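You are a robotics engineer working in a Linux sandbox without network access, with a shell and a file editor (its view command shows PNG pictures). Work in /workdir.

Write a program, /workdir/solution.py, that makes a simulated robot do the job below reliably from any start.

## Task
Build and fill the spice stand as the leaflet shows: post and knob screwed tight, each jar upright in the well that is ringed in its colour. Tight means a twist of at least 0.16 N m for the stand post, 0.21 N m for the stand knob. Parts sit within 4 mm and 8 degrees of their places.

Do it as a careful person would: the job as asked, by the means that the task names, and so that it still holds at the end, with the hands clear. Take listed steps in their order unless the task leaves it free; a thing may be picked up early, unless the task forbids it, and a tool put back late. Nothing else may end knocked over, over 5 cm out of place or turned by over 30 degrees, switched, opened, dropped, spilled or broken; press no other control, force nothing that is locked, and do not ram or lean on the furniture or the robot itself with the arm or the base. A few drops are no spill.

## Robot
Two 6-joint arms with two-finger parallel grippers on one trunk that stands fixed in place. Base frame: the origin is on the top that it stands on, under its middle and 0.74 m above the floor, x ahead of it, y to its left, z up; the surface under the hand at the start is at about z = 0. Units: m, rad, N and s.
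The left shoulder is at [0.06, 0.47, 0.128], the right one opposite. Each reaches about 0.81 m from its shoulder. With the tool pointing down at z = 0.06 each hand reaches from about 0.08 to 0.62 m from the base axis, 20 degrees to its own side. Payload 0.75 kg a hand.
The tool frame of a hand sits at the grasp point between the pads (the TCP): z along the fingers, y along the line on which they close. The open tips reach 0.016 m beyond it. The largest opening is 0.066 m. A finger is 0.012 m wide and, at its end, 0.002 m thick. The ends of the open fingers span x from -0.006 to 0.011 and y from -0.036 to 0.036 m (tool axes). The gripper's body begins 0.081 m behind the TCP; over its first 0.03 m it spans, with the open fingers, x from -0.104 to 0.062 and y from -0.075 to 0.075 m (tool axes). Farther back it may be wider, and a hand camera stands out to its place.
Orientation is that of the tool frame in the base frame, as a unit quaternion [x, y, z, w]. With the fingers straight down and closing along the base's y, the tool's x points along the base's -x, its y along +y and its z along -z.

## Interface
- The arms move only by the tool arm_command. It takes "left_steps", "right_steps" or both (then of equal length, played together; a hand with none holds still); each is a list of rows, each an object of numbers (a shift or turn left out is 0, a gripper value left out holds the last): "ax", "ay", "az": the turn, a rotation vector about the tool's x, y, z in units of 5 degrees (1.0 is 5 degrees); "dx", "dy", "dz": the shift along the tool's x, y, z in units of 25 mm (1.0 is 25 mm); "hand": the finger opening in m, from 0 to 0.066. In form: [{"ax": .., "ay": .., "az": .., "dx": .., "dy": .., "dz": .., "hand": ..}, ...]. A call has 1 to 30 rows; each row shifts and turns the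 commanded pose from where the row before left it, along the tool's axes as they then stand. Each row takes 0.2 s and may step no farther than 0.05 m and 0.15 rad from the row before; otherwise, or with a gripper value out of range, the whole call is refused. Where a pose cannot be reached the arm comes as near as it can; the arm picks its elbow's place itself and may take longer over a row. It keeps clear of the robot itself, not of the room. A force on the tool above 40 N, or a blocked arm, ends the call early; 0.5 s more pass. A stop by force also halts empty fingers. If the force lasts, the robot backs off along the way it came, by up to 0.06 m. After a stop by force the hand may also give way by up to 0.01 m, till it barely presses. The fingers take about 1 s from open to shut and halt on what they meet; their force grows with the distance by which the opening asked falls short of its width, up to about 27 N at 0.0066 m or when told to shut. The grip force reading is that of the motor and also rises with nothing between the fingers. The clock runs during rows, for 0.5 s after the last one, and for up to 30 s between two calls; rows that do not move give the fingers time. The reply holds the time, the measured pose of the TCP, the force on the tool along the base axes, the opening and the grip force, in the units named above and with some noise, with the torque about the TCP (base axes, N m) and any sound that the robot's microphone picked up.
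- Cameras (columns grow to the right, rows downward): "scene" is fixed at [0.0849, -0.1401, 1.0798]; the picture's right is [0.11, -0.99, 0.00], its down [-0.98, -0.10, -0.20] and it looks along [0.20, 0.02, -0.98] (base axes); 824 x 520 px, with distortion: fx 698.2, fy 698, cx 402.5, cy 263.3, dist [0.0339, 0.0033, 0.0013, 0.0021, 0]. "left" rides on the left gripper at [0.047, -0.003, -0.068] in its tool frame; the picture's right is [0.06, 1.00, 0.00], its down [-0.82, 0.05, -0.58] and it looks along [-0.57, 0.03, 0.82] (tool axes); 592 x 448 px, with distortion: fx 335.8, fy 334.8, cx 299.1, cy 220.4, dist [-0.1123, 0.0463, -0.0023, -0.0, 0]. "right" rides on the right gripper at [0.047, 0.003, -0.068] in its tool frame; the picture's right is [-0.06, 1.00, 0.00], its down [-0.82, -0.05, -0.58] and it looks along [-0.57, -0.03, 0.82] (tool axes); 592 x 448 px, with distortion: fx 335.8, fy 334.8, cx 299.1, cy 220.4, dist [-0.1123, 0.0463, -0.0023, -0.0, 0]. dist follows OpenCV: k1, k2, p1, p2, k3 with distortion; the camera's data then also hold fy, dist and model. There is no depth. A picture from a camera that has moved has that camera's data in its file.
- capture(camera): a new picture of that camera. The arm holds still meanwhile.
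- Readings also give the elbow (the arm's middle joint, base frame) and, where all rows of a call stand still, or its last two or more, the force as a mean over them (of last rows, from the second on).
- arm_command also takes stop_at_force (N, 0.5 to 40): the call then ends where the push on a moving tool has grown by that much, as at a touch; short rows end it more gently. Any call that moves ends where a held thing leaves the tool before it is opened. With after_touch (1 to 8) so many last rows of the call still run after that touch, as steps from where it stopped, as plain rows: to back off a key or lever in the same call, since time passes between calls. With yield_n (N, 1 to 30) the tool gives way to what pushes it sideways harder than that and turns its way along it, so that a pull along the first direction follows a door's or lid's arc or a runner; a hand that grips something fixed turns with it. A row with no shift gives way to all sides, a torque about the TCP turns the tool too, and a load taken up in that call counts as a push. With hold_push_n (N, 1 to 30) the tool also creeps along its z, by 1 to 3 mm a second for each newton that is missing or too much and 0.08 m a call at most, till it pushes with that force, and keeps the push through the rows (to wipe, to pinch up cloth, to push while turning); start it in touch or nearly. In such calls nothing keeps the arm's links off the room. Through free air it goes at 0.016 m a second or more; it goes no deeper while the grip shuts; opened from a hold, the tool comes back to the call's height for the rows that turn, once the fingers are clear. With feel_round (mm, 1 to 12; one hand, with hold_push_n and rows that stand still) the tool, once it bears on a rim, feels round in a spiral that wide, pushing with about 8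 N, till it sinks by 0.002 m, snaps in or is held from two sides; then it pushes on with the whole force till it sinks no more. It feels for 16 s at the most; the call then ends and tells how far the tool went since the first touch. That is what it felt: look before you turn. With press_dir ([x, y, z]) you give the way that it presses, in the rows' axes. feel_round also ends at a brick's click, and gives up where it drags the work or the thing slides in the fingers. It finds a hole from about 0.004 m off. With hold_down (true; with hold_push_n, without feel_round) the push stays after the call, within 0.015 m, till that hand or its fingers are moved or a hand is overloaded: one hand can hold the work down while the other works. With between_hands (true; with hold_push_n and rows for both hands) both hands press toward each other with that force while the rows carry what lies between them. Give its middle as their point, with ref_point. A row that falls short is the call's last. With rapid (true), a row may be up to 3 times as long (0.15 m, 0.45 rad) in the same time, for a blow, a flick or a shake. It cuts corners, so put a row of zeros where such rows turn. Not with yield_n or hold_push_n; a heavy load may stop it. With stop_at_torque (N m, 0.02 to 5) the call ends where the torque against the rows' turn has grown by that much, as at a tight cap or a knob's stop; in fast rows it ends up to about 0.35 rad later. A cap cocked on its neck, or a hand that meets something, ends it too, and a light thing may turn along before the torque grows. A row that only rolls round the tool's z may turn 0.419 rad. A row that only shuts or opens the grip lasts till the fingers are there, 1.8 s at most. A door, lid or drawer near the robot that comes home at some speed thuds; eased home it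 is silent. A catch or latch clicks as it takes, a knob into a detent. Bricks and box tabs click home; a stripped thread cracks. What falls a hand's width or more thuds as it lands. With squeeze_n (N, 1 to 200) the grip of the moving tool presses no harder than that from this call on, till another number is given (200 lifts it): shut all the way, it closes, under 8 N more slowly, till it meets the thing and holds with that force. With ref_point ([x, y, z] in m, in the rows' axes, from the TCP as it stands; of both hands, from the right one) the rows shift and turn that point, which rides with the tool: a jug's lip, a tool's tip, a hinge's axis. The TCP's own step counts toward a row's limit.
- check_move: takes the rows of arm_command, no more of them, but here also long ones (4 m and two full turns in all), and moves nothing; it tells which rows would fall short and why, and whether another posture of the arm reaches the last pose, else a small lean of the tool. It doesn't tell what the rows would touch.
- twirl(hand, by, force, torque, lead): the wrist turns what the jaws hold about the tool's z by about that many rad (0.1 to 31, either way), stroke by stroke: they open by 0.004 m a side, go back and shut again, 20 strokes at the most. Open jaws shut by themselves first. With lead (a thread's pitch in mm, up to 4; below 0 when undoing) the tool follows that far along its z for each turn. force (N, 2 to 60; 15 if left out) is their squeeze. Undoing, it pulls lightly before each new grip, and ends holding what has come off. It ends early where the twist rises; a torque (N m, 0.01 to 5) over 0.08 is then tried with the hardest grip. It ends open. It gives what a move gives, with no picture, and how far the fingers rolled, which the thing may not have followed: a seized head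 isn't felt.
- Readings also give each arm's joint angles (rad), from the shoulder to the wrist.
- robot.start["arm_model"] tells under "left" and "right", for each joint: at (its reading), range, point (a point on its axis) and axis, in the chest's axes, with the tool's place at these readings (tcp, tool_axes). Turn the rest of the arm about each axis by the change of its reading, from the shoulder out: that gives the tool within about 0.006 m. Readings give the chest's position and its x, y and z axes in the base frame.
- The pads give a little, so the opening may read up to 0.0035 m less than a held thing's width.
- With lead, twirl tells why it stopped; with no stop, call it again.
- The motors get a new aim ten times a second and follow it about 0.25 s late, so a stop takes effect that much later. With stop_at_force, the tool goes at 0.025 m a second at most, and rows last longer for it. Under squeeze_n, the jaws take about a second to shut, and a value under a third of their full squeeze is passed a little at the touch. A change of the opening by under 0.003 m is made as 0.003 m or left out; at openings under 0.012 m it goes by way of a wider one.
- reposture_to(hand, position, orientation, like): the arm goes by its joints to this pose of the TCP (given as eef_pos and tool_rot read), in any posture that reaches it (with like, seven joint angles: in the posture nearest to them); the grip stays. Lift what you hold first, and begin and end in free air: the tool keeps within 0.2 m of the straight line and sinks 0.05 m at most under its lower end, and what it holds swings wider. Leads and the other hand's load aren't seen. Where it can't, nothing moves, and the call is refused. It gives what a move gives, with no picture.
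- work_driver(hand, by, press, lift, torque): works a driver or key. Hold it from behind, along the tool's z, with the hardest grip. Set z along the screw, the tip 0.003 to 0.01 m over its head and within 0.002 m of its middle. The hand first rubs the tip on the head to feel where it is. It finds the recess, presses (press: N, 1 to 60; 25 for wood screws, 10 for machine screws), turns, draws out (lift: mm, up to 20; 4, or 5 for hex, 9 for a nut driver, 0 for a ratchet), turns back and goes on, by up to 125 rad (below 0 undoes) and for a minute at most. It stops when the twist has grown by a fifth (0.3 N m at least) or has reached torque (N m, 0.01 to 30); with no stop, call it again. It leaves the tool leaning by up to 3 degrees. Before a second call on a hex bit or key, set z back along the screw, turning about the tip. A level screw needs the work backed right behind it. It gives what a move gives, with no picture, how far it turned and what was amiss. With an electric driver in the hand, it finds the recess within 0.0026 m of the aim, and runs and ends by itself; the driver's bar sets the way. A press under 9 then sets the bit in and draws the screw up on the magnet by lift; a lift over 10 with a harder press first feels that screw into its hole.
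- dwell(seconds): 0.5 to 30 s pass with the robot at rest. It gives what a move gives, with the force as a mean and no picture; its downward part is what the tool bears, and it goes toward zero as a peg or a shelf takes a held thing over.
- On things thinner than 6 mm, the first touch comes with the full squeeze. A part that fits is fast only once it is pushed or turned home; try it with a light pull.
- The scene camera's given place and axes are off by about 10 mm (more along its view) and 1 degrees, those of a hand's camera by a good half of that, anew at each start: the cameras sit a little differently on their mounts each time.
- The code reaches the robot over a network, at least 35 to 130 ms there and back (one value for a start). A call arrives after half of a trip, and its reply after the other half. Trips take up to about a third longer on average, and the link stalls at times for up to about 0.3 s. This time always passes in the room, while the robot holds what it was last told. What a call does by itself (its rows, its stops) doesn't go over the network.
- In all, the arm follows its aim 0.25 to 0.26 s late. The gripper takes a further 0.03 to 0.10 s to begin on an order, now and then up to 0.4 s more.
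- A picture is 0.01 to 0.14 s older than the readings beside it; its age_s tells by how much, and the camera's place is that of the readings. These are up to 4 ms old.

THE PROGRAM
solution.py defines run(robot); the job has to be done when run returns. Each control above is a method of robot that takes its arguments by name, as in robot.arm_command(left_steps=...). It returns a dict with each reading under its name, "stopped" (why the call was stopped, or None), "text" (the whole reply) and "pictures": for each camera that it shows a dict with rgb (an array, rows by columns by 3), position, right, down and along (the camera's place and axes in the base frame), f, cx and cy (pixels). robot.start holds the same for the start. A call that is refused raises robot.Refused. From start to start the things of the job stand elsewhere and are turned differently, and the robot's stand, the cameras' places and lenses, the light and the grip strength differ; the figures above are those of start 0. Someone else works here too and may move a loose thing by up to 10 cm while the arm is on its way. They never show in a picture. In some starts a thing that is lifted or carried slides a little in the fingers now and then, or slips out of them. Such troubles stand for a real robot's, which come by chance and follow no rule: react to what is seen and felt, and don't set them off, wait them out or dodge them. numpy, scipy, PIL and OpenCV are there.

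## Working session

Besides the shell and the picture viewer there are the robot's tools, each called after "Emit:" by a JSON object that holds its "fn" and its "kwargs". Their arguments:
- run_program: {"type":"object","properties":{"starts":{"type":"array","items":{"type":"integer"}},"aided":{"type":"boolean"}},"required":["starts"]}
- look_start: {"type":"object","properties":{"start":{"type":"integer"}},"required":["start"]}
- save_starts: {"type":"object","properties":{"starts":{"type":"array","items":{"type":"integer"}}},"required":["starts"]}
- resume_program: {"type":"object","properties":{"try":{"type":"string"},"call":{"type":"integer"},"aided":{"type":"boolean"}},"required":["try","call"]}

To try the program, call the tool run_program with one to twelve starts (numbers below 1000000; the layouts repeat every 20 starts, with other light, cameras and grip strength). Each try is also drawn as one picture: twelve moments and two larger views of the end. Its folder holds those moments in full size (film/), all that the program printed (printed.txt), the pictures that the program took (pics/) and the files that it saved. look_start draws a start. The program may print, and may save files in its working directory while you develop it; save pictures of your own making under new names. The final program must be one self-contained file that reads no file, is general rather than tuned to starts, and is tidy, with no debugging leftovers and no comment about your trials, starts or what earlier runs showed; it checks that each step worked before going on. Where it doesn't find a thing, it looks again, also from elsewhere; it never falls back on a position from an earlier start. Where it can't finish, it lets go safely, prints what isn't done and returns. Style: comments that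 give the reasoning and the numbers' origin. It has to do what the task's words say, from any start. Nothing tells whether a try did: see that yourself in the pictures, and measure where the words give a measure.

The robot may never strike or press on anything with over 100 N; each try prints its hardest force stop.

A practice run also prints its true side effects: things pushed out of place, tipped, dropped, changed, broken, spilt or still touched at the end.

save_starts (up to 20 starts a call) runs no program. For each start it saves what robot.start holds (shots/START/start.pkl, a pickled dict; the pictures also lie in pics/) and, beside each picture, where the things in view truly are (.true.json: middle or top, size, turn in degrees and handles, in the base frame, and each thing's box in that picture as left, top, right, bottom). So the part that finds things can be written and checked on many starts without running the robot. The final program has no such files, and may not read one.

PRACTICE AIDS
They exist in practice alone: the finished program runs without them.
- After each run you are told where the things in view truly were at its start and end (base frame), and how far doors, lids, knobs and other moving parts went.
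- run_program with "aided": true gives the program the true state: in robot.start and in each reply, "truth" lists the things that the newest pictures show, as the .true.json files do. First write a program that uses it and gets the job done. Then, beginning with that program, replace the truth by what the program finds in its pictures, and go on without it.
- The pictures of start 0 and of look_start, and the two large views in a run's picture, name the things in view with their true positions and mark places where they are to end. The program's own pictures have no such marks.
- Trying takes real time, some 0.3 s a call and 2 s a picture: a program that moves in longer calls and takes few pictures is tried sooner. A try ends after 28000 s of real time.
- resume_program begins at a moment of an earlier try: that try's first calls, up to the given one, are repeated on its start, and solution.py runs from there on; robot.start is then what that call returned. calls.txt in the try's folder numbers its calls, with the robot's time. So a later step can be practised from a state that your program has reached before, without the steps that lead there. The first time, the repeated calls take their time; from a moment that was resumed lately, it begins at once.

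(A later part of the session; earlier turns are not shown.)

View /workdir/tmp/m0.png

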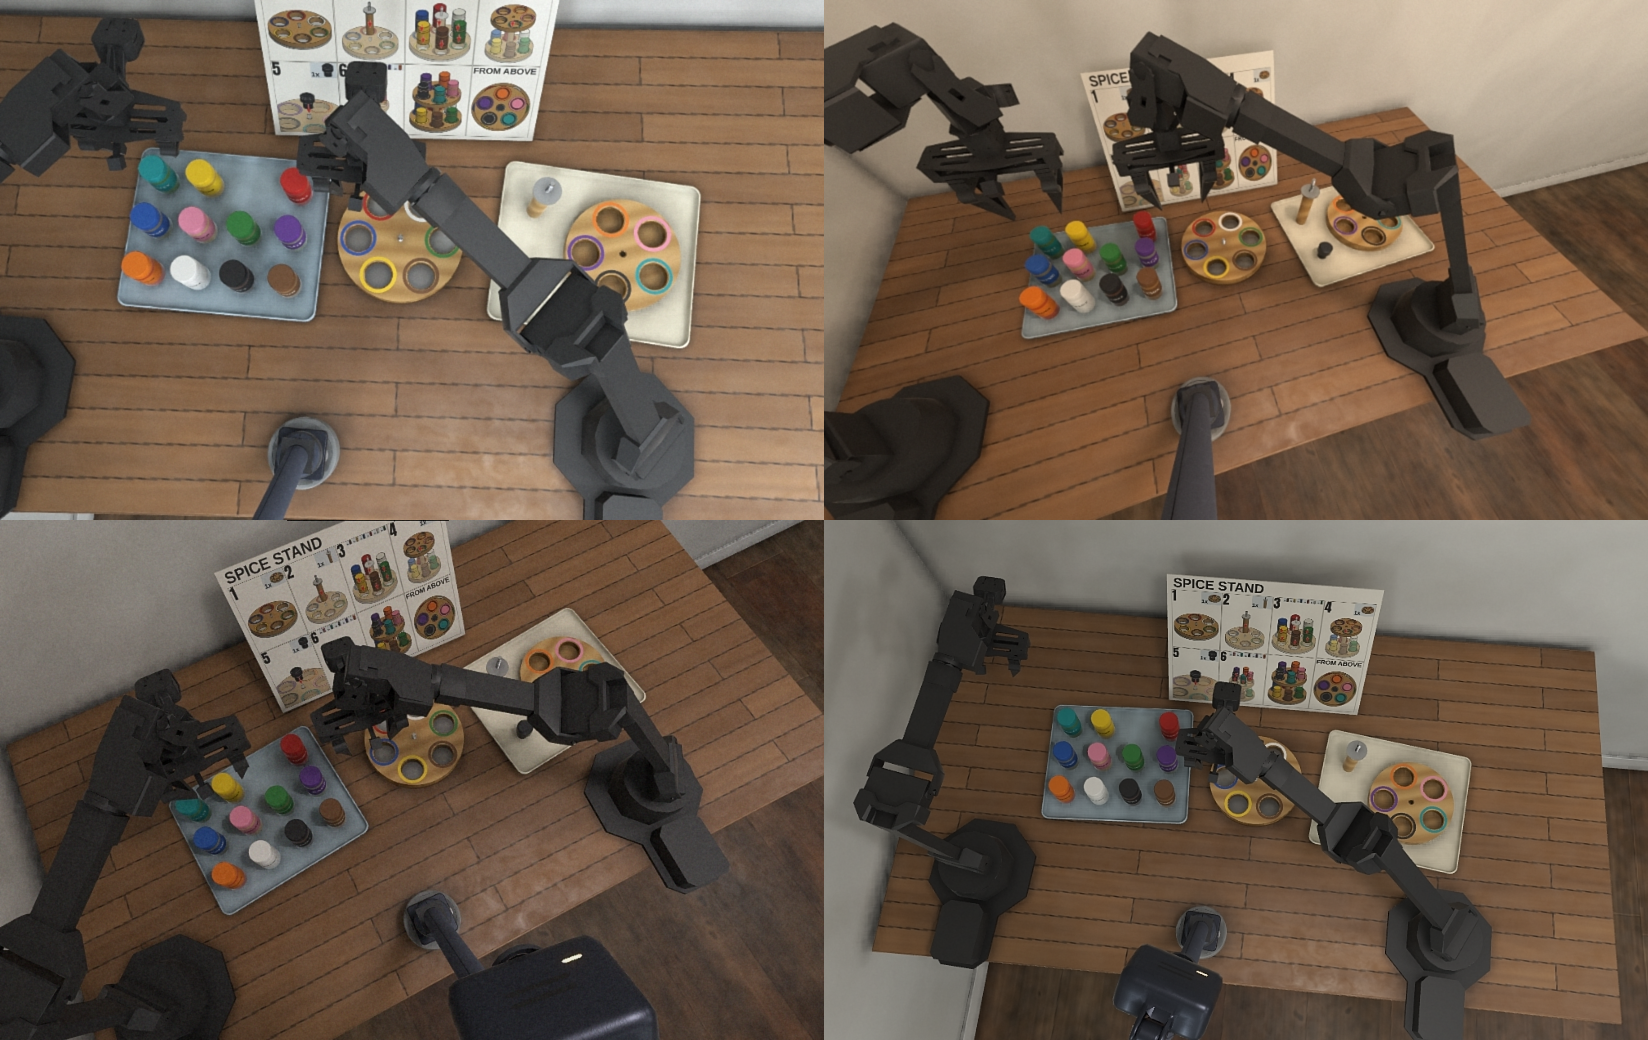

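View /workdir/tmp/m1.png

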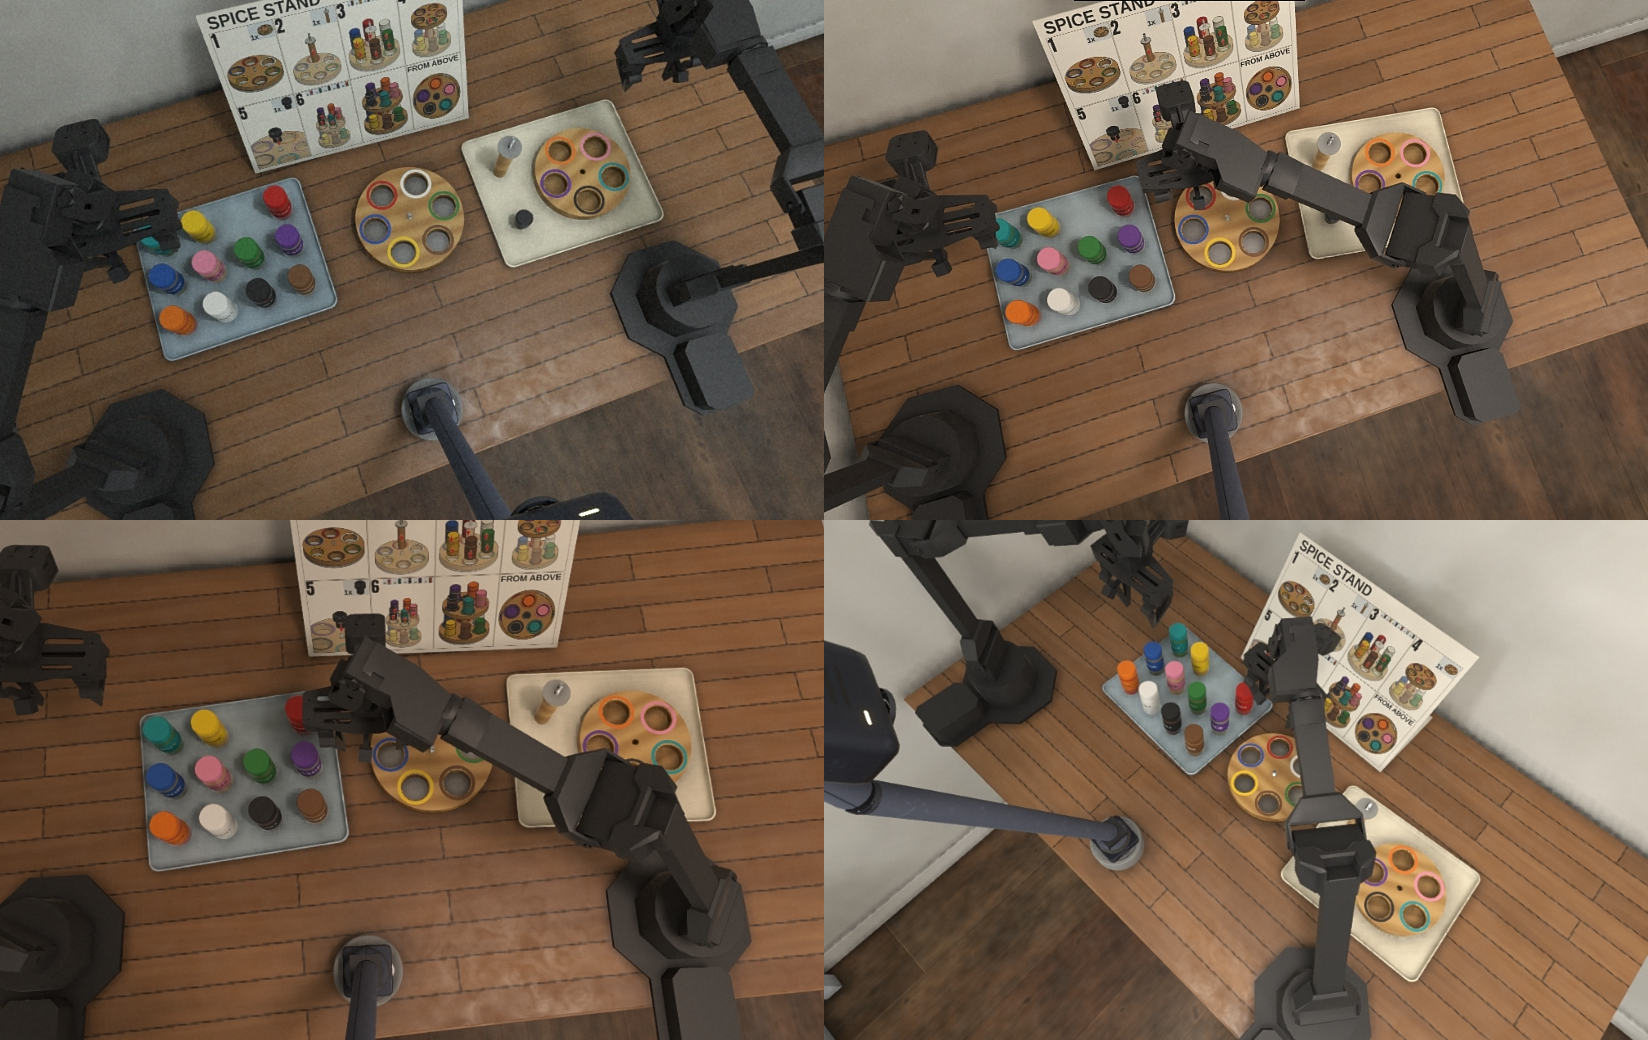

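View /workdir/tmp/m2.png

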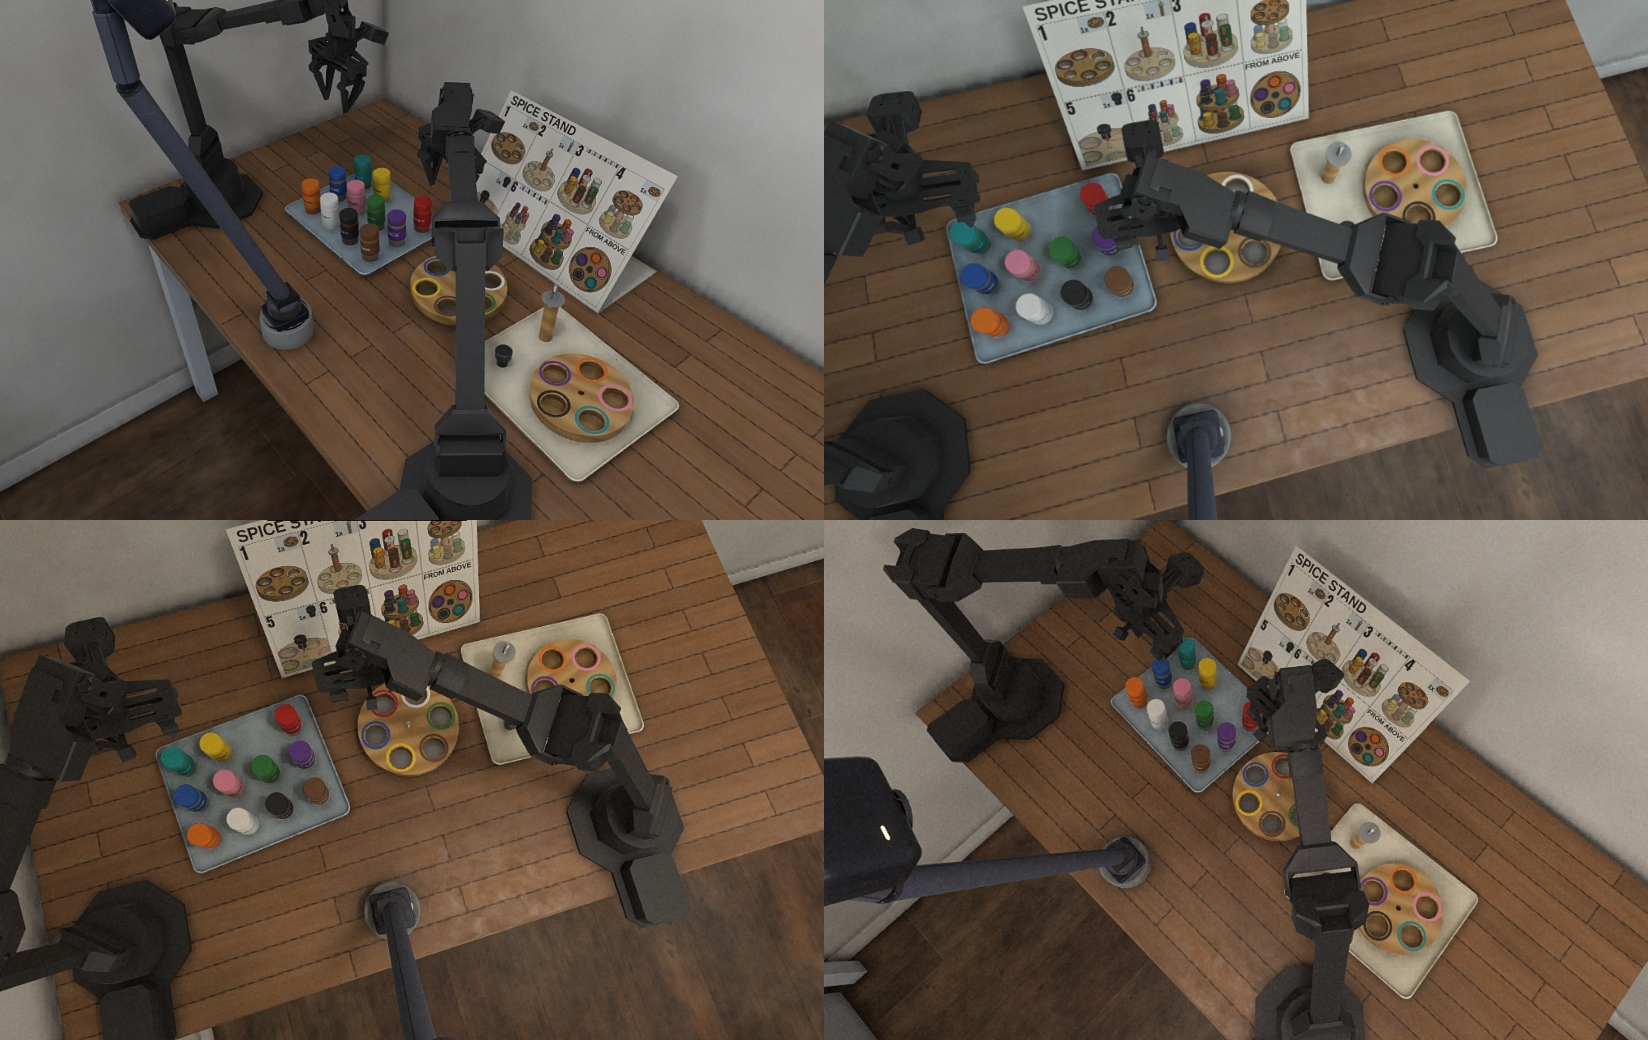

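```bash
cd /workdir; python3 -c "
import json,pickle,numpy as np
np.set_printoptions(precision=3,suppress=True,linewidth=200)
for s in range(20):
    T=json.load(open(f'shots/{s}/pics/000_scene.true.json'))['things']
    d=pickle.load(open(f'shots/{s}/start.pkl','rb'))
    print(s,' | '.join(f\"{t['name'].split()[-1]} {t['centre'][:2]} {t['yaw']} {t['size'][0]},{t['size'][2]}\" for t in T if not t['name'].endswith('jar')))
    print('    ',' '.join(f\"{t['name'].split()[0]}{t['centre'][:2]}\" for t in T if t['name'].endswith('jar')).replace(', ',','))
    p=d['pictures']['scene']
    print('    cam',p['position'],p['along'],p['f'],p['rgb'].shape,d['pictures']['left']['rgb'].shape,d['pictures']['left']['f'],d['arm_model']['left']['point'][0],d['arm_model']['right']['point'][0],d['chest position'])
"
```

```text
0 foot [0.332, -0.112] -86.0 0.196,0.044 | tier [0.34, -0.457] -69.0 0.176,0.02 | post [0.404, -0.321] -94.0 0.042,0.139 | knob [0.294, -0.314] -94.0 0.032,0.037 | tray [0.322, 0.164] -90.0 0.31,0.012
     green[0.322,0.128] white[0.247,0.2] red[0.397,0.056] blue[0.322,0.272] yellow[0.397,0.2] brown[0.247,0.056] orange[0.247,0.272] purple[0.322,0.056] black[0.247,0.128] teal[0.397,0.272] pink[0.322,0.2]
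    cam [ 0.085 -0.14   1.08 ] [ 0.195  0.021 -0.981] 698.2 (520, 824, 3) (448, 592, 3) 335.8 [0.06, 0.47, -0.048] [0.06, -0.47, -0.048] [0.0001, 0.0, 0.1281]
1 foot [0.332, -0.112] -86.0 0.196,0.044 | tier [0.335, -0.466] -58.0 0.176,0.02 | post [0.373, -0.32] -83.0 0.042,0.139 | knob [0.264, -0.333] -83.0 0.032,0.037 | tray [0.331, 0.168] -91.0 0.31,0.012
     green[0.33,0.132] white[0.256,0.206] red[0.404,0.059] blue[0.333,0.276] yellow[0.406,0.203] brown[0.254,0.062] orange[0.258,0.278] purple[0.329,0.06] black[0.255,0.134] teal[0.408,0.275] pink[0.331,0.204]
    cam [-0.086 -0.017  0.64 ] [ 0.508 -0.12  -0.853] 308.2 (520, 824, 3) (448, 592, 3) 335.8 [0.06, 0.47, -0.048] [0.06, -0.47, -0.048] [-0.0002, -0.0, 0.1281]
2 foot [0.332, -0.112] -86.0 0.196,0.044 | tier [0.335, -0.447] -56.0 0.176,0.02 | post [0.368, -0.3] -81.0 0.042,0.139 | knob [0.259, -0.317] -81.0 0.032,0.037 | tray [0.305, 0.208] -81.0 0.31,0.012
     green[0.311,0.172] white[0.226,0.232] red[0.396,0.112] blue[0.289,0.315] yellow[0.374,0.255] brown[0.247,0.09] orange[0.215,0.303] purple[0.322,0.101] black[0.237,0.161] teal[0.363,0.326] pink[0.3,0.243]
    cam [-0.051  0.051  1.055] [ 0.269 -0.113 -0.956] 551.9 (520, 824, 3) (448, 592, 3) 335.8 [0.06, 0.47, -0.048] [0.06, -0.47, -0.048] [-0.0001, -0.0001, 0.1279]
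3 foot [0.332, -0.062] -86.0 0.196,0.044 | tier [0.333, -0.392] -69.0 0.176,0.02 | post [0.399, -0.256] -94.0 0.042,0.139 | knob [0.289, -0.248] -94.0 0.032,0.037 | tray [0.329, 0.236] -84.0 0.31,0.012
     green[0.333,0.2] white[0.251,0.264] red[0.416,0.137] blue[0.317,0.343] yellow[0.4,0.28] brown[0.267,0.121] orange[0.243,0.335] purple[0.341,0.129] black[0.259,0.192] teal[0.392,0.352] pink[0.325,0.272]
    cam [-0.102 -0.069  1.429] [ 0.292  0.045 -0.955] 698.2 (520, 824, 3) (448, 592, 3) 335.8 [0.06, 0.47, -0.048] [0.06, -0.47, -0.048] [0.0001, 0.0001, 0.1279]
4 foot [0.332, -0.062] -86.0 0.196,0.044 | tier [0.33, -0.396] -63.0 0.176,0.02 | post [0.38, -0.254] -88.0 0.042,0.139 | knob [0.27, -0.258] -88.0 0.032,0.037 | tray [0.329, -0.356] -88.0 0.31,0.02
     green[0.34,0.226] white[0.262,0.295] red[0.418,0.158] blue[0.334,0.37] yellow[0.412,0.302] brown[0.268,0.151] orange[0.259,0.367] purple[0.343,0.155] black[0.265,0.223] teal[0.408,0.374] pink[0.337,0.298]
    cam [-0.015  0.074  1.072] [ 0.245 -0.074 -0.967] 612.1 (520, 824, 3) (448, 592, 3) 335.8 [0.06, 0.47, -0.048] [0.06, -0.47, -0.048] [0.0, -0.0001, 0.1279]
5 foot [0.332, -0.112] -86.0 0.196,0.044 | tier [0.333, -0.449] -70.0 0.176,0.02 | post [0.399, -0.314] -95.0 0.042,0.139 | knob [0.29, -0.305] -95.0 0.032,0.037 | leaflet [0.604, -0.095] -86.0 0.42,0.265
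     green[0.33,0.139] white[0.253,0.209] red[0.408,0.07] blue[0.325,0.283] yellow[0.403,0.214] brown[0.258,0.065] orange[0.25,0.281] purple[0.333,0.067] black[0.255,0.137] teal[0.4,0.286] pink[0.328,0.211]
    cam [ 0.059 -0.024  1.072] [ 0.183 -0.047 -0.982] 580.6 (520, 824, 3) (448, 592, 3) 335.8 [0.06, 0.47, -0.048] [0.06, -0.47, -0.048] [-0.0, 0.0, 0.128]
6 foot [0.332, -0.112] -86.0 0.196,0.044 | tier [0.333, -0.438] -65.0 0.176,0.02 | post [0.389, -0.298] -90.0 0.042,0.139 | tray [0.307, 0.192] -83.0 0.31,0.012 | leaflet [0.609, -0.126] -90.0 0.42,0.265
     green[0.311,0.156] white[0.228,0.219] red[0.394,0.093] blue[0.294,0.299] yellow[0.377,0.236] brown[0.244,0.076] orange[0.22,0.291] purple[0.319,0.085] black[0.236,0.147] teal[0.369,0.308] pink[0.303,0.228]
    cam [ 0.004 -0.042  1.068] [ 0.244 -0.007 -0.97 ] 670.4 (520, 824, 3) (448, 592, 3) 335.8 [0.06, 0.47, -0.048] [0.06, -0.47, -0.048] [0.0001, -0.0, 0.128]
7 foot [0.332, -0.112] -86.0 0.196,0.044 | tier [0.338, -0.443] -59.0 0.176,0.02 | post [0.377, -0.298] -84.0 0.042,0.139 | leaflet [0.603, -0.048] -88.0 0.42,0.265 | tray [0.334, 0.165] -90.0 0.31,0.012
     green[0.334,0.129] white[0.259,0.201] red[0.409,0.057] blue[0.334,0.273] yellow[0.409,0.201] brown[0.259,0.057] orange[0.259,0.273] purple[0.334,0.057] black[0.259,0.129] teal[0.409,0.273] pink[0.334,0.201]
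    cam [-0.045 -0.336  1.02 ] [ 0.27   0.285 -0.919] 498.9 (520, 824, 3) (448, 592, 3) 335.8 [0.06, 0.47, -0.048] [0.06, -0.47, -0.048] [-0.0001, -0.0, 0.1282]
8 foot [0.332, -0.112] -86.0 0.196,0.044 | tier [0.339, -0.444] -64.0 0.176,0.02 | post [0.393, -0.303] -89.0 0.042,0.139 | knob [0.283, -0.304] -89.0 0.032,0.037 | leaflet [0.602, -0.1] -86.0 0.42,0.265
     green[0.315,0.163] white[0.234,0.228] red[0.396,0.098] blue[0.302,0.307] yellow[0.383,0.242] brown[0.247,0.085] orange[0.227,0.3] purple[0.321,0.092] black[0.24,0.157] teal[0.377,0.313] pink[0.309,0.235]
    cam [-0.345 -0.881  1.008] [ 0.417  0.6   -0.683] 698.2 (520, 824, 3) (448, 592, 3) 335.8 [0.06, 0.47, -0.048] [0.06, -0.47, -0.048] [-0.0, -0.0, 0.1279]
9 foot [0.332, -0.112] -86.0 0.196,0.044 | tier [0.339, -0.449] -64.0 0.176,0.02 | post [0.392, -0.308] -89.0 0.042,0.139 | knob [0.282, -0.31] -89.0 0.032,0.037 | tray [0.328, 0.197] -83.0 0.31,0.012
     green[0.332,0.162] white[0.249,0.225] red[0.415,0.099] blue[0.315,0.305] yellow[0.398,0.242] brown[0.266,0.082] orange[0.241,0.296] purple[0.34,0.09] black[0.257,0.153] teal[0.39,0.313] pink[0.323,0.233]
    cam [ 0.021 -0.041  1.083] [ 0.215 -0.04  -0.976] 633.9 (520, 824, 3) (448, 592, 3) 335.8 [0.06, 0.47, -0.048] [0.06, -0.47, -0.048] [0.0001, 0.0, 0.1281]
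10 foot [0.332, -0.112] -86.0 0.196,0.044 | tier [0.349, -0.449] -65.0 0.176,0.02 | post [0.403, -0.309] -90.0 0.042,0.139 | knob [0.293, -0.309] -90.0 0.032,0.037 | leaflet [0.604, -0.095] -86.0 0.42,0.265
     green[0.305,0.168] white[0.22,0.228] red[0.39,0.108] blue[0.283,0.31] yellow[0.368,0.251] brown[0.242,0.086] orange[0.209,0.299] purple[0.316,0.097] black[0.231,0.157] teal[0.357,0.322] pink[0.294,0.239]
    cam [ 0.009 -0.002  1.076] [ 0.216 -0.052 -0.975] 564.0 (520, 824, 3) (448, 592, 3) 335.8 [0.06, 0.47, -0.048] [0.06, -0.47, -0.048] [-0.0, -0.0001, 0.128]
11 foot [0.332, -0.112] -86.0 0.196,0.044 | tier [0.342, -0.442] -59.0 0.176,0.02 | post [0.383, -0.297] -84.0 0.042,0.139 | leaflet [0.598, -0.019] -88.0 0.42,0.265 | tray [0.337, 0.164] -90.0 0.31,0.012
     green[0.337,0.128] white[0.262,0.2] red[0.412,0.055] blue[0.337,0.272] yellow[0.412,0.199] brown[0.262,0.056] orange[0.262,0.272] purple[0.337,0.056] black[0.262,0.128] teal[0.412,0.271] pink[0.337,0.2]
    cam [ 0.02  -0.264  1.055] [ 0.21   0.224 -0.952] 499.0 (520, 824, 3) (448, 592, 3) 335.8 [0.06, 0.47, -0.048] [0.06, -0.47, -0.048] [0.0, -0.0, 0.128]
12 foot [0.332, -0.112] -86.0 0.196,0.044 | tier [0.335, -0.437] -67.0 0.176,0.02 | post [0.395, -0.299] -92.0 0.042,0.139 | knob [0.285, -0.295] -92.0 0.032,0.037 | leaflet [0.598, -0.091] -86.0 0.42,0.265
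     green[0.329,0.149] white[0.248,0.214] red[0.41,0.084] blue[0.317,0.292] yellow[0.398,0.227] brown[0.261,0.071] orange[0.242,0.286] purple[0.336,0.077] black[0.255,0.142] teal[0.392,0.299] pink[0.323,0.221]
    cam [-0.069 -0.237  1.03 ] [ 0.355  0.195 -0.914] 634.4 (520, 824, 3) (448, 592, 3) 335.8 [0.06, 0.47, -0.048] [0.06, -0.47, -0.048] [0.0, 0.0001, 0.1281]
13 foot [0.346, -0.062] -88.0 0.196,0.044 | tier [0.346, -0.396] -64.0 0.176,0.02 | post [0.399, -0.255] -89.0 0.042,0.139 | knob [0.289, -0.256] -89.0 0.032,0.037 | tray [0.346, -0.356] -89.0 0.31,0.02
     green[0.32,0.219] white[0.247,0.293] red[0.393,0.144] blue[0.324,0.363] yellow[0.397,0.288] brown[0.243,0.149] orange[0.249,0.365] purple[0.318,0.147] black[0.245,0.221] teal[0.399,0.36] pink[0.322,0.291]
    cam [0.052 0.164 1.061] [ 0.223 -0.115 -0.968] 516.9 (520, 824, 3) (448, 592, 3) 335.8 [0.06, 0.47, -0.048] [0.06, -0.47, -0.048] [-0.0, 0.0, 0.1282]
14 foot [0.332, -0.112] -86.0 0.196,0.044 | tier [0.335, -0.455] -68.0 0.176,0.02 | post [0.396, -0.318] -93.0 0.042,0.139 | knob [0.286, -0.313] -93.0 0.032,0.037 | leaflet [0.599, -0.043] -90.0 0.42,0.265
     green[0.32,0.158] white[0.233,0.217] red[0.406,0.1] blue[0.295,0.3] yellow[0.381,0.242] brown[0.258,0.075] orange[0.221,0.287] purple[0.332,0.088] black[0.246,0.146] teal[0.369,0.313] pink[0.307,0.229]
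    cam [0.054 0.18  1.045] [ 0.223 -0.108 -0.969] 557.1 (520, 824, 3) (448, 592, 3) 335.8 [0.06, 0.47, -0.048] [0.06, -0.47, -0.048] [0.0, 0.0002, 0.128]
15 foot [0.332, -0.112] -86.0 0.196,0.044 | tier [0.341, -0.437] -62.0 0.176,0.02 | post [0.389, -0.294] -87.0 0.042,0.139 | knob [0.279, -0.3] -87.0 0.032,0.037 | tray [0.32, 0.209] -84.0 0.31,0.012
     green[0.324,0.173] white[0.242,0.237] red[0.405,0.108] blue[0.31,0.316] yellow[0.392,0.252] brown[0.256,0.094] orange[0.235,0.309] purple[0.331,0.101] black[0.249,0.166] teal[0.385,0.323] pink[0.317,0.244]
    cam [-0.079  0.041  1.042] [ 0.308 -0.105 -0.946] 607.2 (520, 824, 3) (448, 592, 3) 335.8 [0.06, 0.47, -0.048] [0.06, -0.47, -0.048] [-0.0002, 0.0003, 0.128]
16 foot [0.332, -0.012] -86.0 0.196,0.044 | tier [0.354, -0.366] -64.0 0.176,0.02 | post [0.407, -0.225] -89.0 0.042,0.139 | knob [0.297, -0.227] -89.0 0.032,0.037 | tray [0.337, 0.303] -90.0 0.31,0.012
     green[0.337,0.267] white[0.262,0.339] red[0.412,0.196] blue[0.336,0.411] yellow[0.412,0.34] brown[0.262,0.195] orange[0.261,0.411] purple[0.337,0.195] black[0.262,0.267] teal[0.411,0.412] pink[0.337,0.339]
    cam [-0.243  0.097  1.362] [ 0.379 -0.076 -0.922] 698.2 (520, 824, 3) (448, 592, 3) 335.8 [0.06, 0.47, -0.048] [0.06, -0.47, -0.048] [0.0, 0.0, 0.1281]
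17 foot [0.338, -0.113] -86.0 0.196,0.044 | tier [0.336, -0.474] -55.0 0.176,0.02 | post [0.367, -0.327] -80.0 0.042,0.139 | knob [0.258, -0.346] -80.0 0.032,0.037 | tray [0.346, 0.179] -91.0 0.31,0.012
     green[0.345,0.143] white[0.272,0.217] red[0.418,0.069] blue[0.348,0.287] yellow[0.422,0.213] brown[0.268,0.073] orange[0.273,0.289] purple[0.343,0.071] black[0.27,0.145] teal[0.423,0.285] pink[0.347,0.215]
    cam [-0.21   0.434  0.739] [ 0.547 -0.492 -0.677] 698.2 (520, 824, 3) (448, 592, 3) 335.8 [0.06, 0.47, -0.048] [0.06, -0.47, -0.048] [0.0001, 0.0, 0.1279]
18 foot [0.332, -0.112] -86.0 0.196,0.044 | tier [0.341, -0.454] -65.0 0.176,0.02 | post [0.395, -0.313] -90.0 0.042,0.139 | leaflet [0.591, 0.022] -92.0 0.42,0.265 | tray [0.318, 0.21] -89.0 0.31,0.012
     green[0.319,0.174] white[0.242,0.245] red[0.395,0.104] blue[0.316,0.318] yellow[0.392,0.248] brown[0.245,0.101] orange[0.241,0.317] purple[0.32,0.102] black[0.244,0.173] teal[0.391,0.32] pink[0.317,0.246]
    cam [-0.261 -0.105  1.404] [ 0.4    0.031 -0.916] 698.2 (520, 824, 3) (448, 592, 3) 335.8 [0.06, 0.47, -0.048] [0.06, -0.47, -0.048] [0.0001, -0.0001, 0.1279]
19 foot [0.332, -0.012] -86.0 0.196,0.044 | tier [0.348, -0.34] -61.0 0.176,0.02 | post [0.392, -0.197] -86.0 0.042,0.139 | knob [0.282, -0.205] -86.0 0.032,0.037 | tray [0.345, -0.301] -86.0 0.31,0.02
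     green[0.33,0.262] white[0.247,0.325] red[0.413,0.199] blue[0.314,0.405] yellow[0.396,0.342] brown[0.264,0.182] orange[0.239,0.396] purple[0.339,0.191] black[0.256,0.253] teal[0.388,0.414] pink[0.322,0.334]
    cam [-0.1    0.148  1.415] [ 0.268 -0.062 -0.962] 698.2 (520, 824, 3) (448, 592, 3) 335.8 [0.06, 0.47, -0.048] [0.06, -0.47, -0.048] [0.0, -0.0002, 0.128]
```

```bash
cd /workdir; python3 -c "
from PIL import Image
im=Image.open('shots/4/pics/000_scene.png').crop((180,0,490,180)); im.resize((310*5,180*5),Image.LANCZOS).save('tmp/leaf.png')
"; cat shots/4/pics/000_scene.true.json | tr '}' '\n' | tail -8
```

```text
, {"name": "purple sage jar", "centre": [0.343, 0.155, 0.042], "size": [0.04, 0.04, 0.076], "yaw": 17.0, "tilt": 0, "foot_top_z": [0.004, 0.081], "box": [274, 224, 305, 258]
, {"name": "black allspice jar", "centre": [0.265, 0.223, 0.042], "size": [0.04, 0.04, 0.076], "yaw": -4.0, "tilt": 0, "foot_top_z": [0.004, 0.081], "box": [245, 278, 278, 309]
, {"name": "teal parsley jar", "centre": [0.408, 0.374, 0.042], "size": [0.04, 0.04, 0.076], "yaw": 3.0, "tilt": 0, "foot_top_z": [0.004, 0.081], "box": [140, 225, 175, 257]
, {"name": "pink ginger jar", "centre": [0.337, 0.298, 0.042], "size": [0.04, 0.04, 0.076], "yaw": 10.0, "tilt": 0, "foot_top_z": [0.004, 0.081], "box": [192, 250, 227, 283]
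, {"name": "stand post", "centre": [0.38, -0.254, 0.074], "size": [0.042, 0.042, 0.139], "yaw": -88.0, "tilt": 0, "foot_top_z": [0.004, 0.143], "box": [492, 136, 522, 178]
, {"name": "stand knob", "centre": [0.27, -0.258, 0.023], "size": [0.032, 0.032, 0.037], "yaw": -88.0, "tilt": 0, "foot_top_z": [0.004, 0.041], "box": [514, 209, 533, 230]
, {"name": "cream parts tray", "centre": [0.329, -0.356, 0.01], "size": [0.31, 0.26, 0.02], "yaw": -88.0, "tilt": 0, "foot_top_z": [0.0, 0.02], "box": [461, 99, 664, 268]
]
```

View /workdir/tmp/leaf.png

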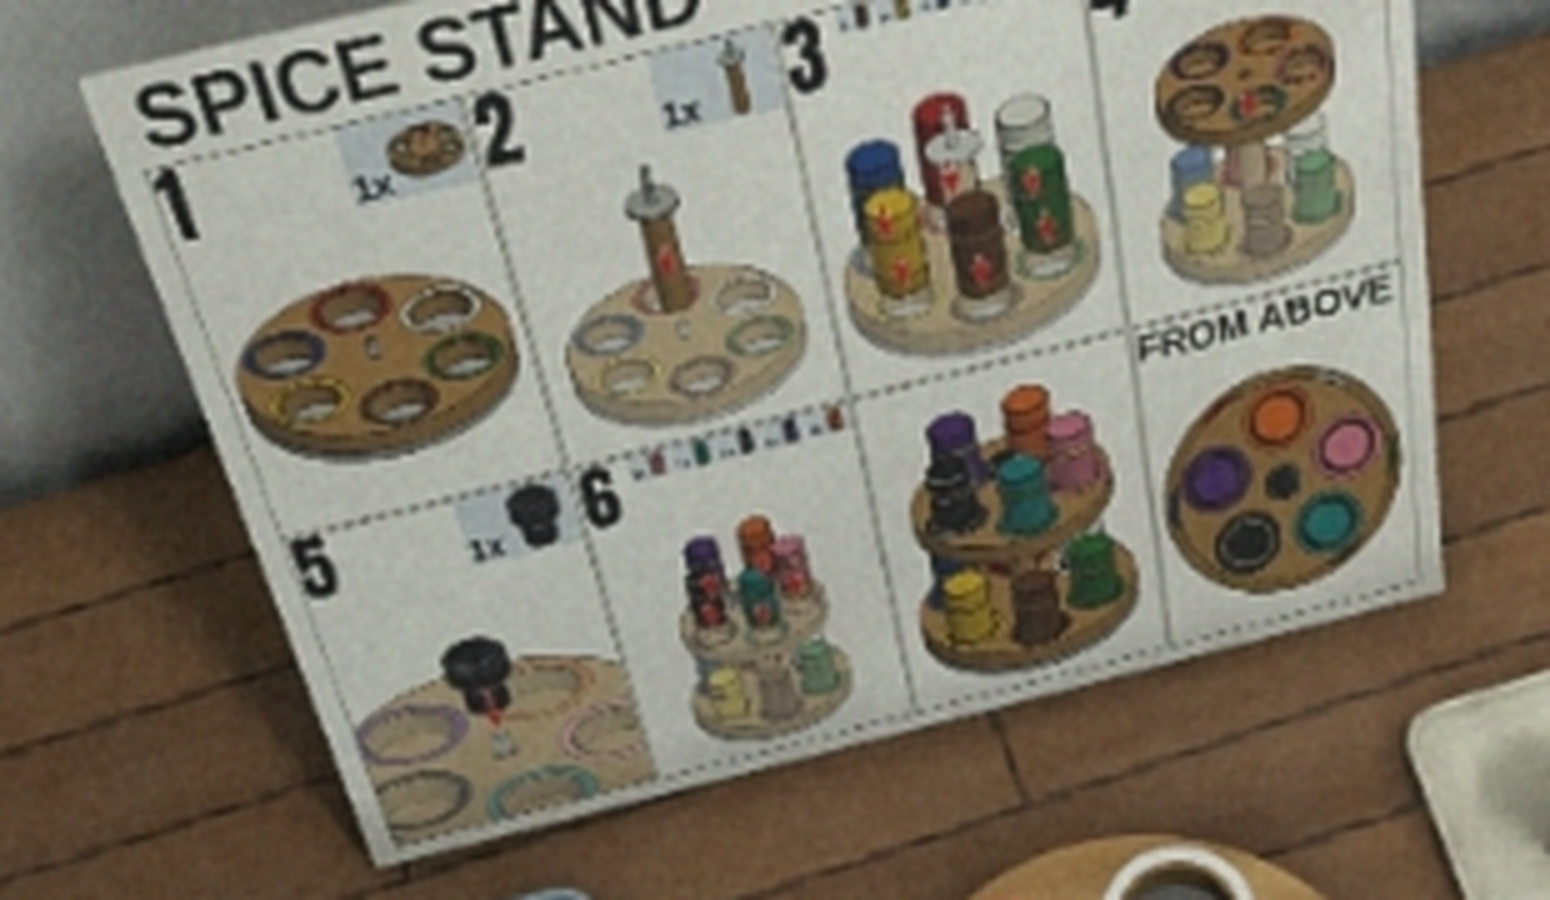

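View /workdir/tmp/m4.png

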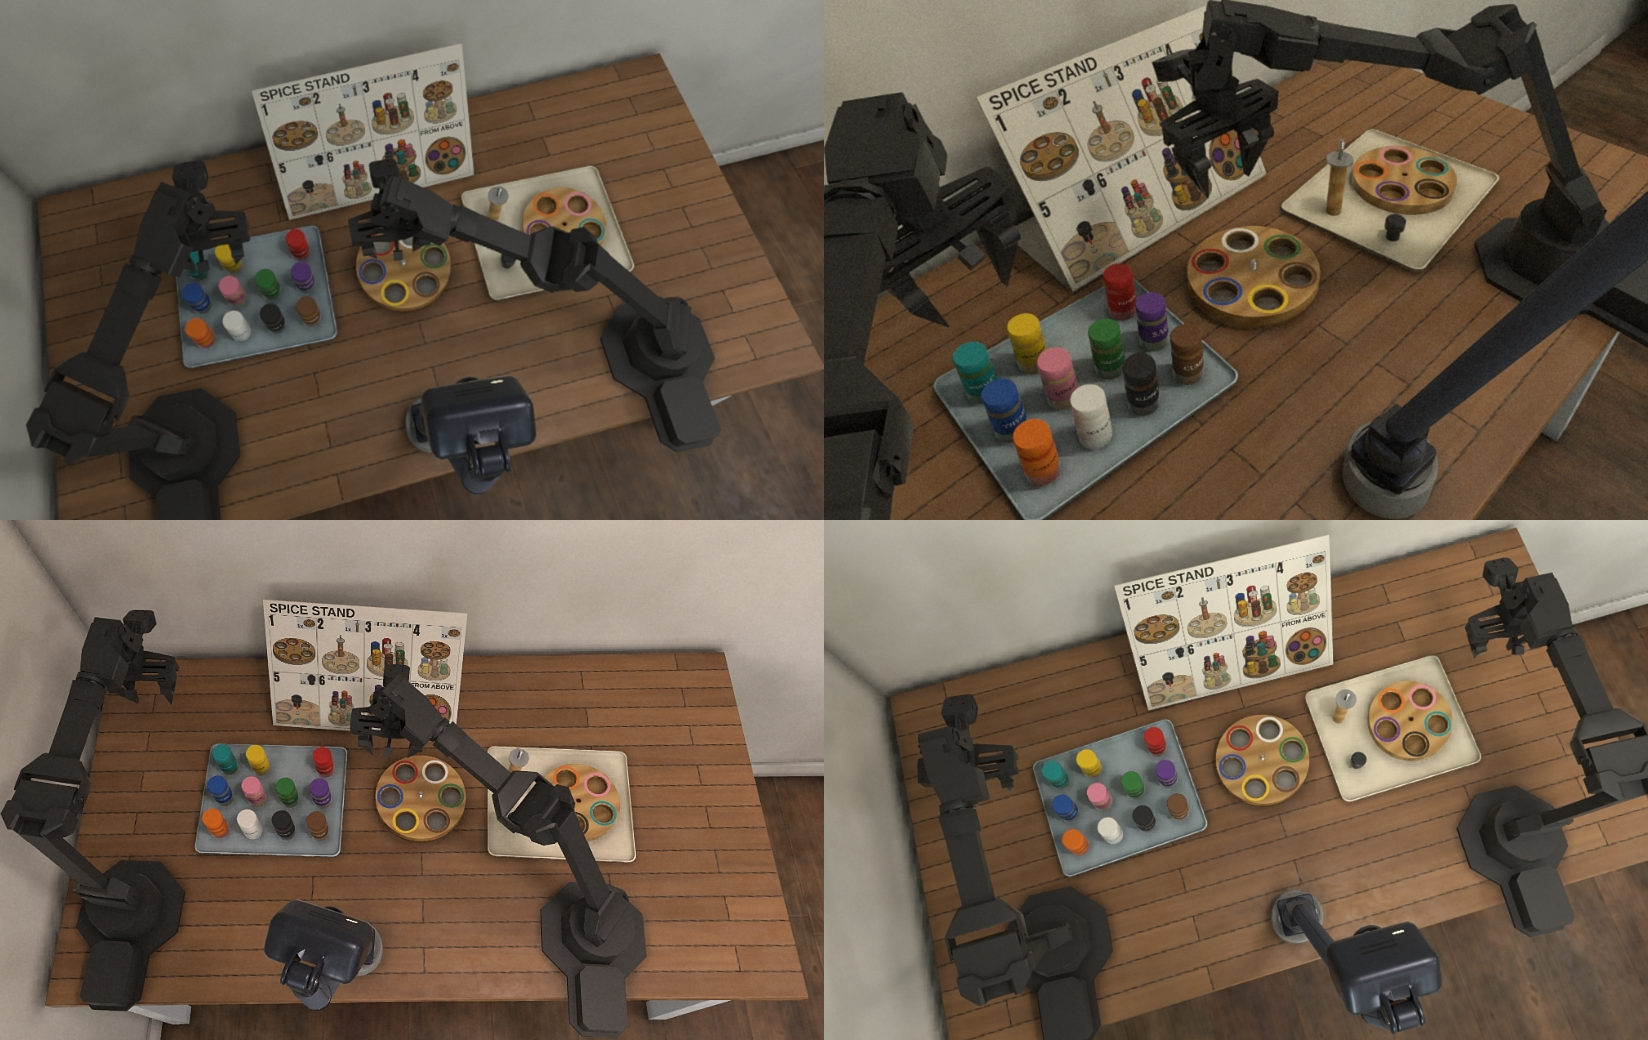

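Emit:
{"fn": "look_start", "kwargs": {"start": 4}}

```text
time_s: 0.0
left_eef_pos: [0.2827, 0.3093, 0.349]
left_tool_rot: [-0.001, 1.0, 0.003, -0.003]
left_contact_force: [0.0, 0.7, 0.0]
left_ft_torque: [-0.02, -0.02, 0.0]
left_finger_gap: 0.066
left_grasp_force: 0.1
left_joint angles: [0.625, -0.199, 0.0, 1.377, -0.002, 1.972, 0.627]
left_elbow: [0.0589, 0.4711, 0.434]
right_eef_pos: [0.3956, -0.4698, 0.2048]
right_tool_rot: [-0.002, 1.0, -0.001, -0.004]
right_contact_force: [-0.6, -0.4, -0.2]
right_ft_torque: [0.0, 0.03, 0.02]
right_finger_gap: 0.066
right_grasp_force: 0.0
right_joint angles: [0.002, -0.068, 0.0, 1.73, -0.002, 1.491, -0.003]
right_elbow: [0.0991, -0.4699, 0.4311]
chest position: [0.0, -0.0001, 0.1279]
chest axes: [[1.0, 0.0, 0.0], [0.0, 1.0, 0.0], [0.0, 0.0, 1.0]]
pictures: runs/002_start4/pics/000_scene.png, runs/002_start4/pics/000_right.png, runs/002_start4/pics/000_left.png
```

View /workdir/runs/002_start4/pics/000_scene.png

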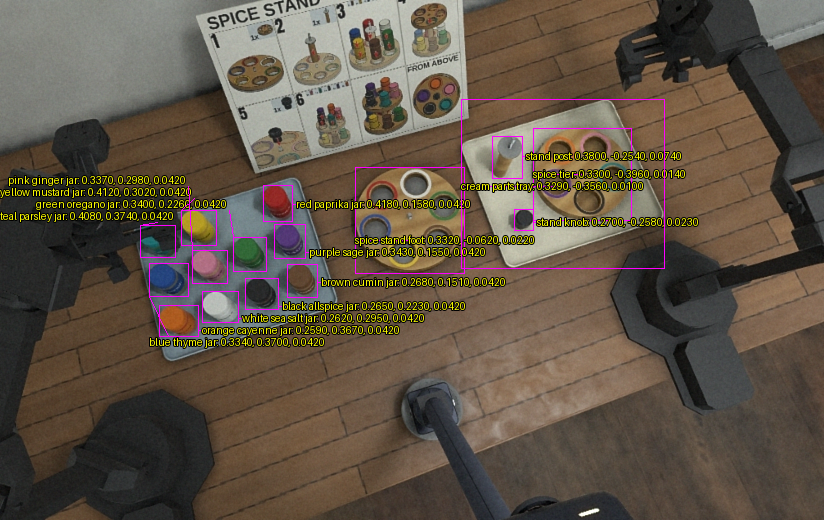

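```bash
cd /workdir; cat > solution.py <<'EOF'
import numpy as np, pickle, os, sys, time
from scipy.spatial.transform import Rotation as Ro
np.set_printoptions(precision=4, suppress=True, linewidth=200)
LOG=[]
def pose(r,h):
    return np.array(r[h+'_eef_pos']), Ro.from_quat(r[h+'_tool_rot']).as_matrix()
def down(yaw, tilt=0.0):
    # yaw: heading of the tool's -x; tilt leans the fingers toward the heading
    return Ro.from_euler('z',yaw,degrees=True).as_matrix()@Ro.from_euler('y',-tilt,degrees=True).as_matrix()@np.diag([-1,1,-1.])
def rows(p0,R0,p1,R1,step=0.03,rs=0.13):
    rv=Ro.from_matrix(R0.T@R1).as_rotvec()
    n=int(max(1,np.ceil(np.linalg.norm(p1-p0)/step),np.ceil(np.linalg.norm(rv)/rs)))
    out=[];R=R0
    for i in range(n):
        d=R.T@(p1-p0)/n/0.025; a=np.degrees(rv/n)/5
        out.append(dict(dx=d[0],dy=d[1],dz=d[2],ax=a[0],ay=a[1],az=a[2]))
        R=R@Ro.from_rotvec(rv/n).as_matrix()
    return [{k:float(v) for k,v in o.items()} for o in out]
def run(robot):
    print(os.getcwd(), os.listdir('.'), os.path.exists('/workdir/shots'), [a for a in dir(robot) if not a.startswith('_')])
    r=robot.start
    cmd={h:pose(r,h) for h in ('left','right')}
    def go(h,p,R):
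        nonlocal r
        p=np.array(p,float)
        rw=rows(*cmd[h],p,R)
        r=robot.arm_command(**{h+'_steps':rw})
        cmd[h]=(p,R)
        pm,Rm=pose(r,h)
        print(h,'cmd',p,'err',pm-p,np.degrees(Ro.from_matrix(Rm@R.T).as_rotvec()),r['stopped'],r[h+'_contact_force'],r['time_s'],list(r.get('pictures',{})))
        LOG.append(('go',h,p,R,{k:v for k,v in r.items() if k!='pictures'}))
    def cap(c):
        q=robot.capture(camera=c)
        LOG.append(('cap',c,q))
        return q
    go('right',[0.33,-0.2,0.28],down(20))
    print(r['text']); print(r.keys())
    q=cap('right'); print(q['text']); print(q.keys())
    go('right',[0.42,-0.16,0.26],down(0,25)); cap('right')
    go('right',[0.47,-0.19,0.19],down(0,25)); cap('right')
    go('right',[0.47,-0.02,0.19],down(0,25)); cap('right')
    go('right',[0.35,-0.08,0.2],down(30,0)); cap('right')
    go('right',[0.30,-0.08,0.12],down(30,0)); cap('right')
    go('right',[0.26,-0.12,0.1],down(40,20)); cap('right')
    go('right',[0.26,-0.12,0.22],down(40,0))
    go('right',[0.30,-0.39,0.2],down(0,0)); cap('right')
    go('right',[0.30,-0.39,0.1],down(0,0)); cap('right')
    go('right',[0.27,-0.26,0.15],down(0,20)); cap('right')
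    go('right',[0.22,-0.26,0.08],down(0,30)); cap('right')
    go('right',[0.25,-0.26,0.2],down(0,0))
    go('right',[0.3,-0.08,0.2],down(90,0))
    go('left',[0.27,0.30,0.22],down(0,0)); cap('left')
    go('left',[0.27,0.15,0.25],down(-90,45)); cap('left'); cap('scene')
    go('right',[0.3,-0.08,0.2],down(0,0)); cap('left'); cap('scene')
    print(robot.check_move(left_steps=[dict(dx=-20.0)]))
    pickle.dump(LOG,open('log.pkl','wb'))
EOF
```

```text
(no output)
```

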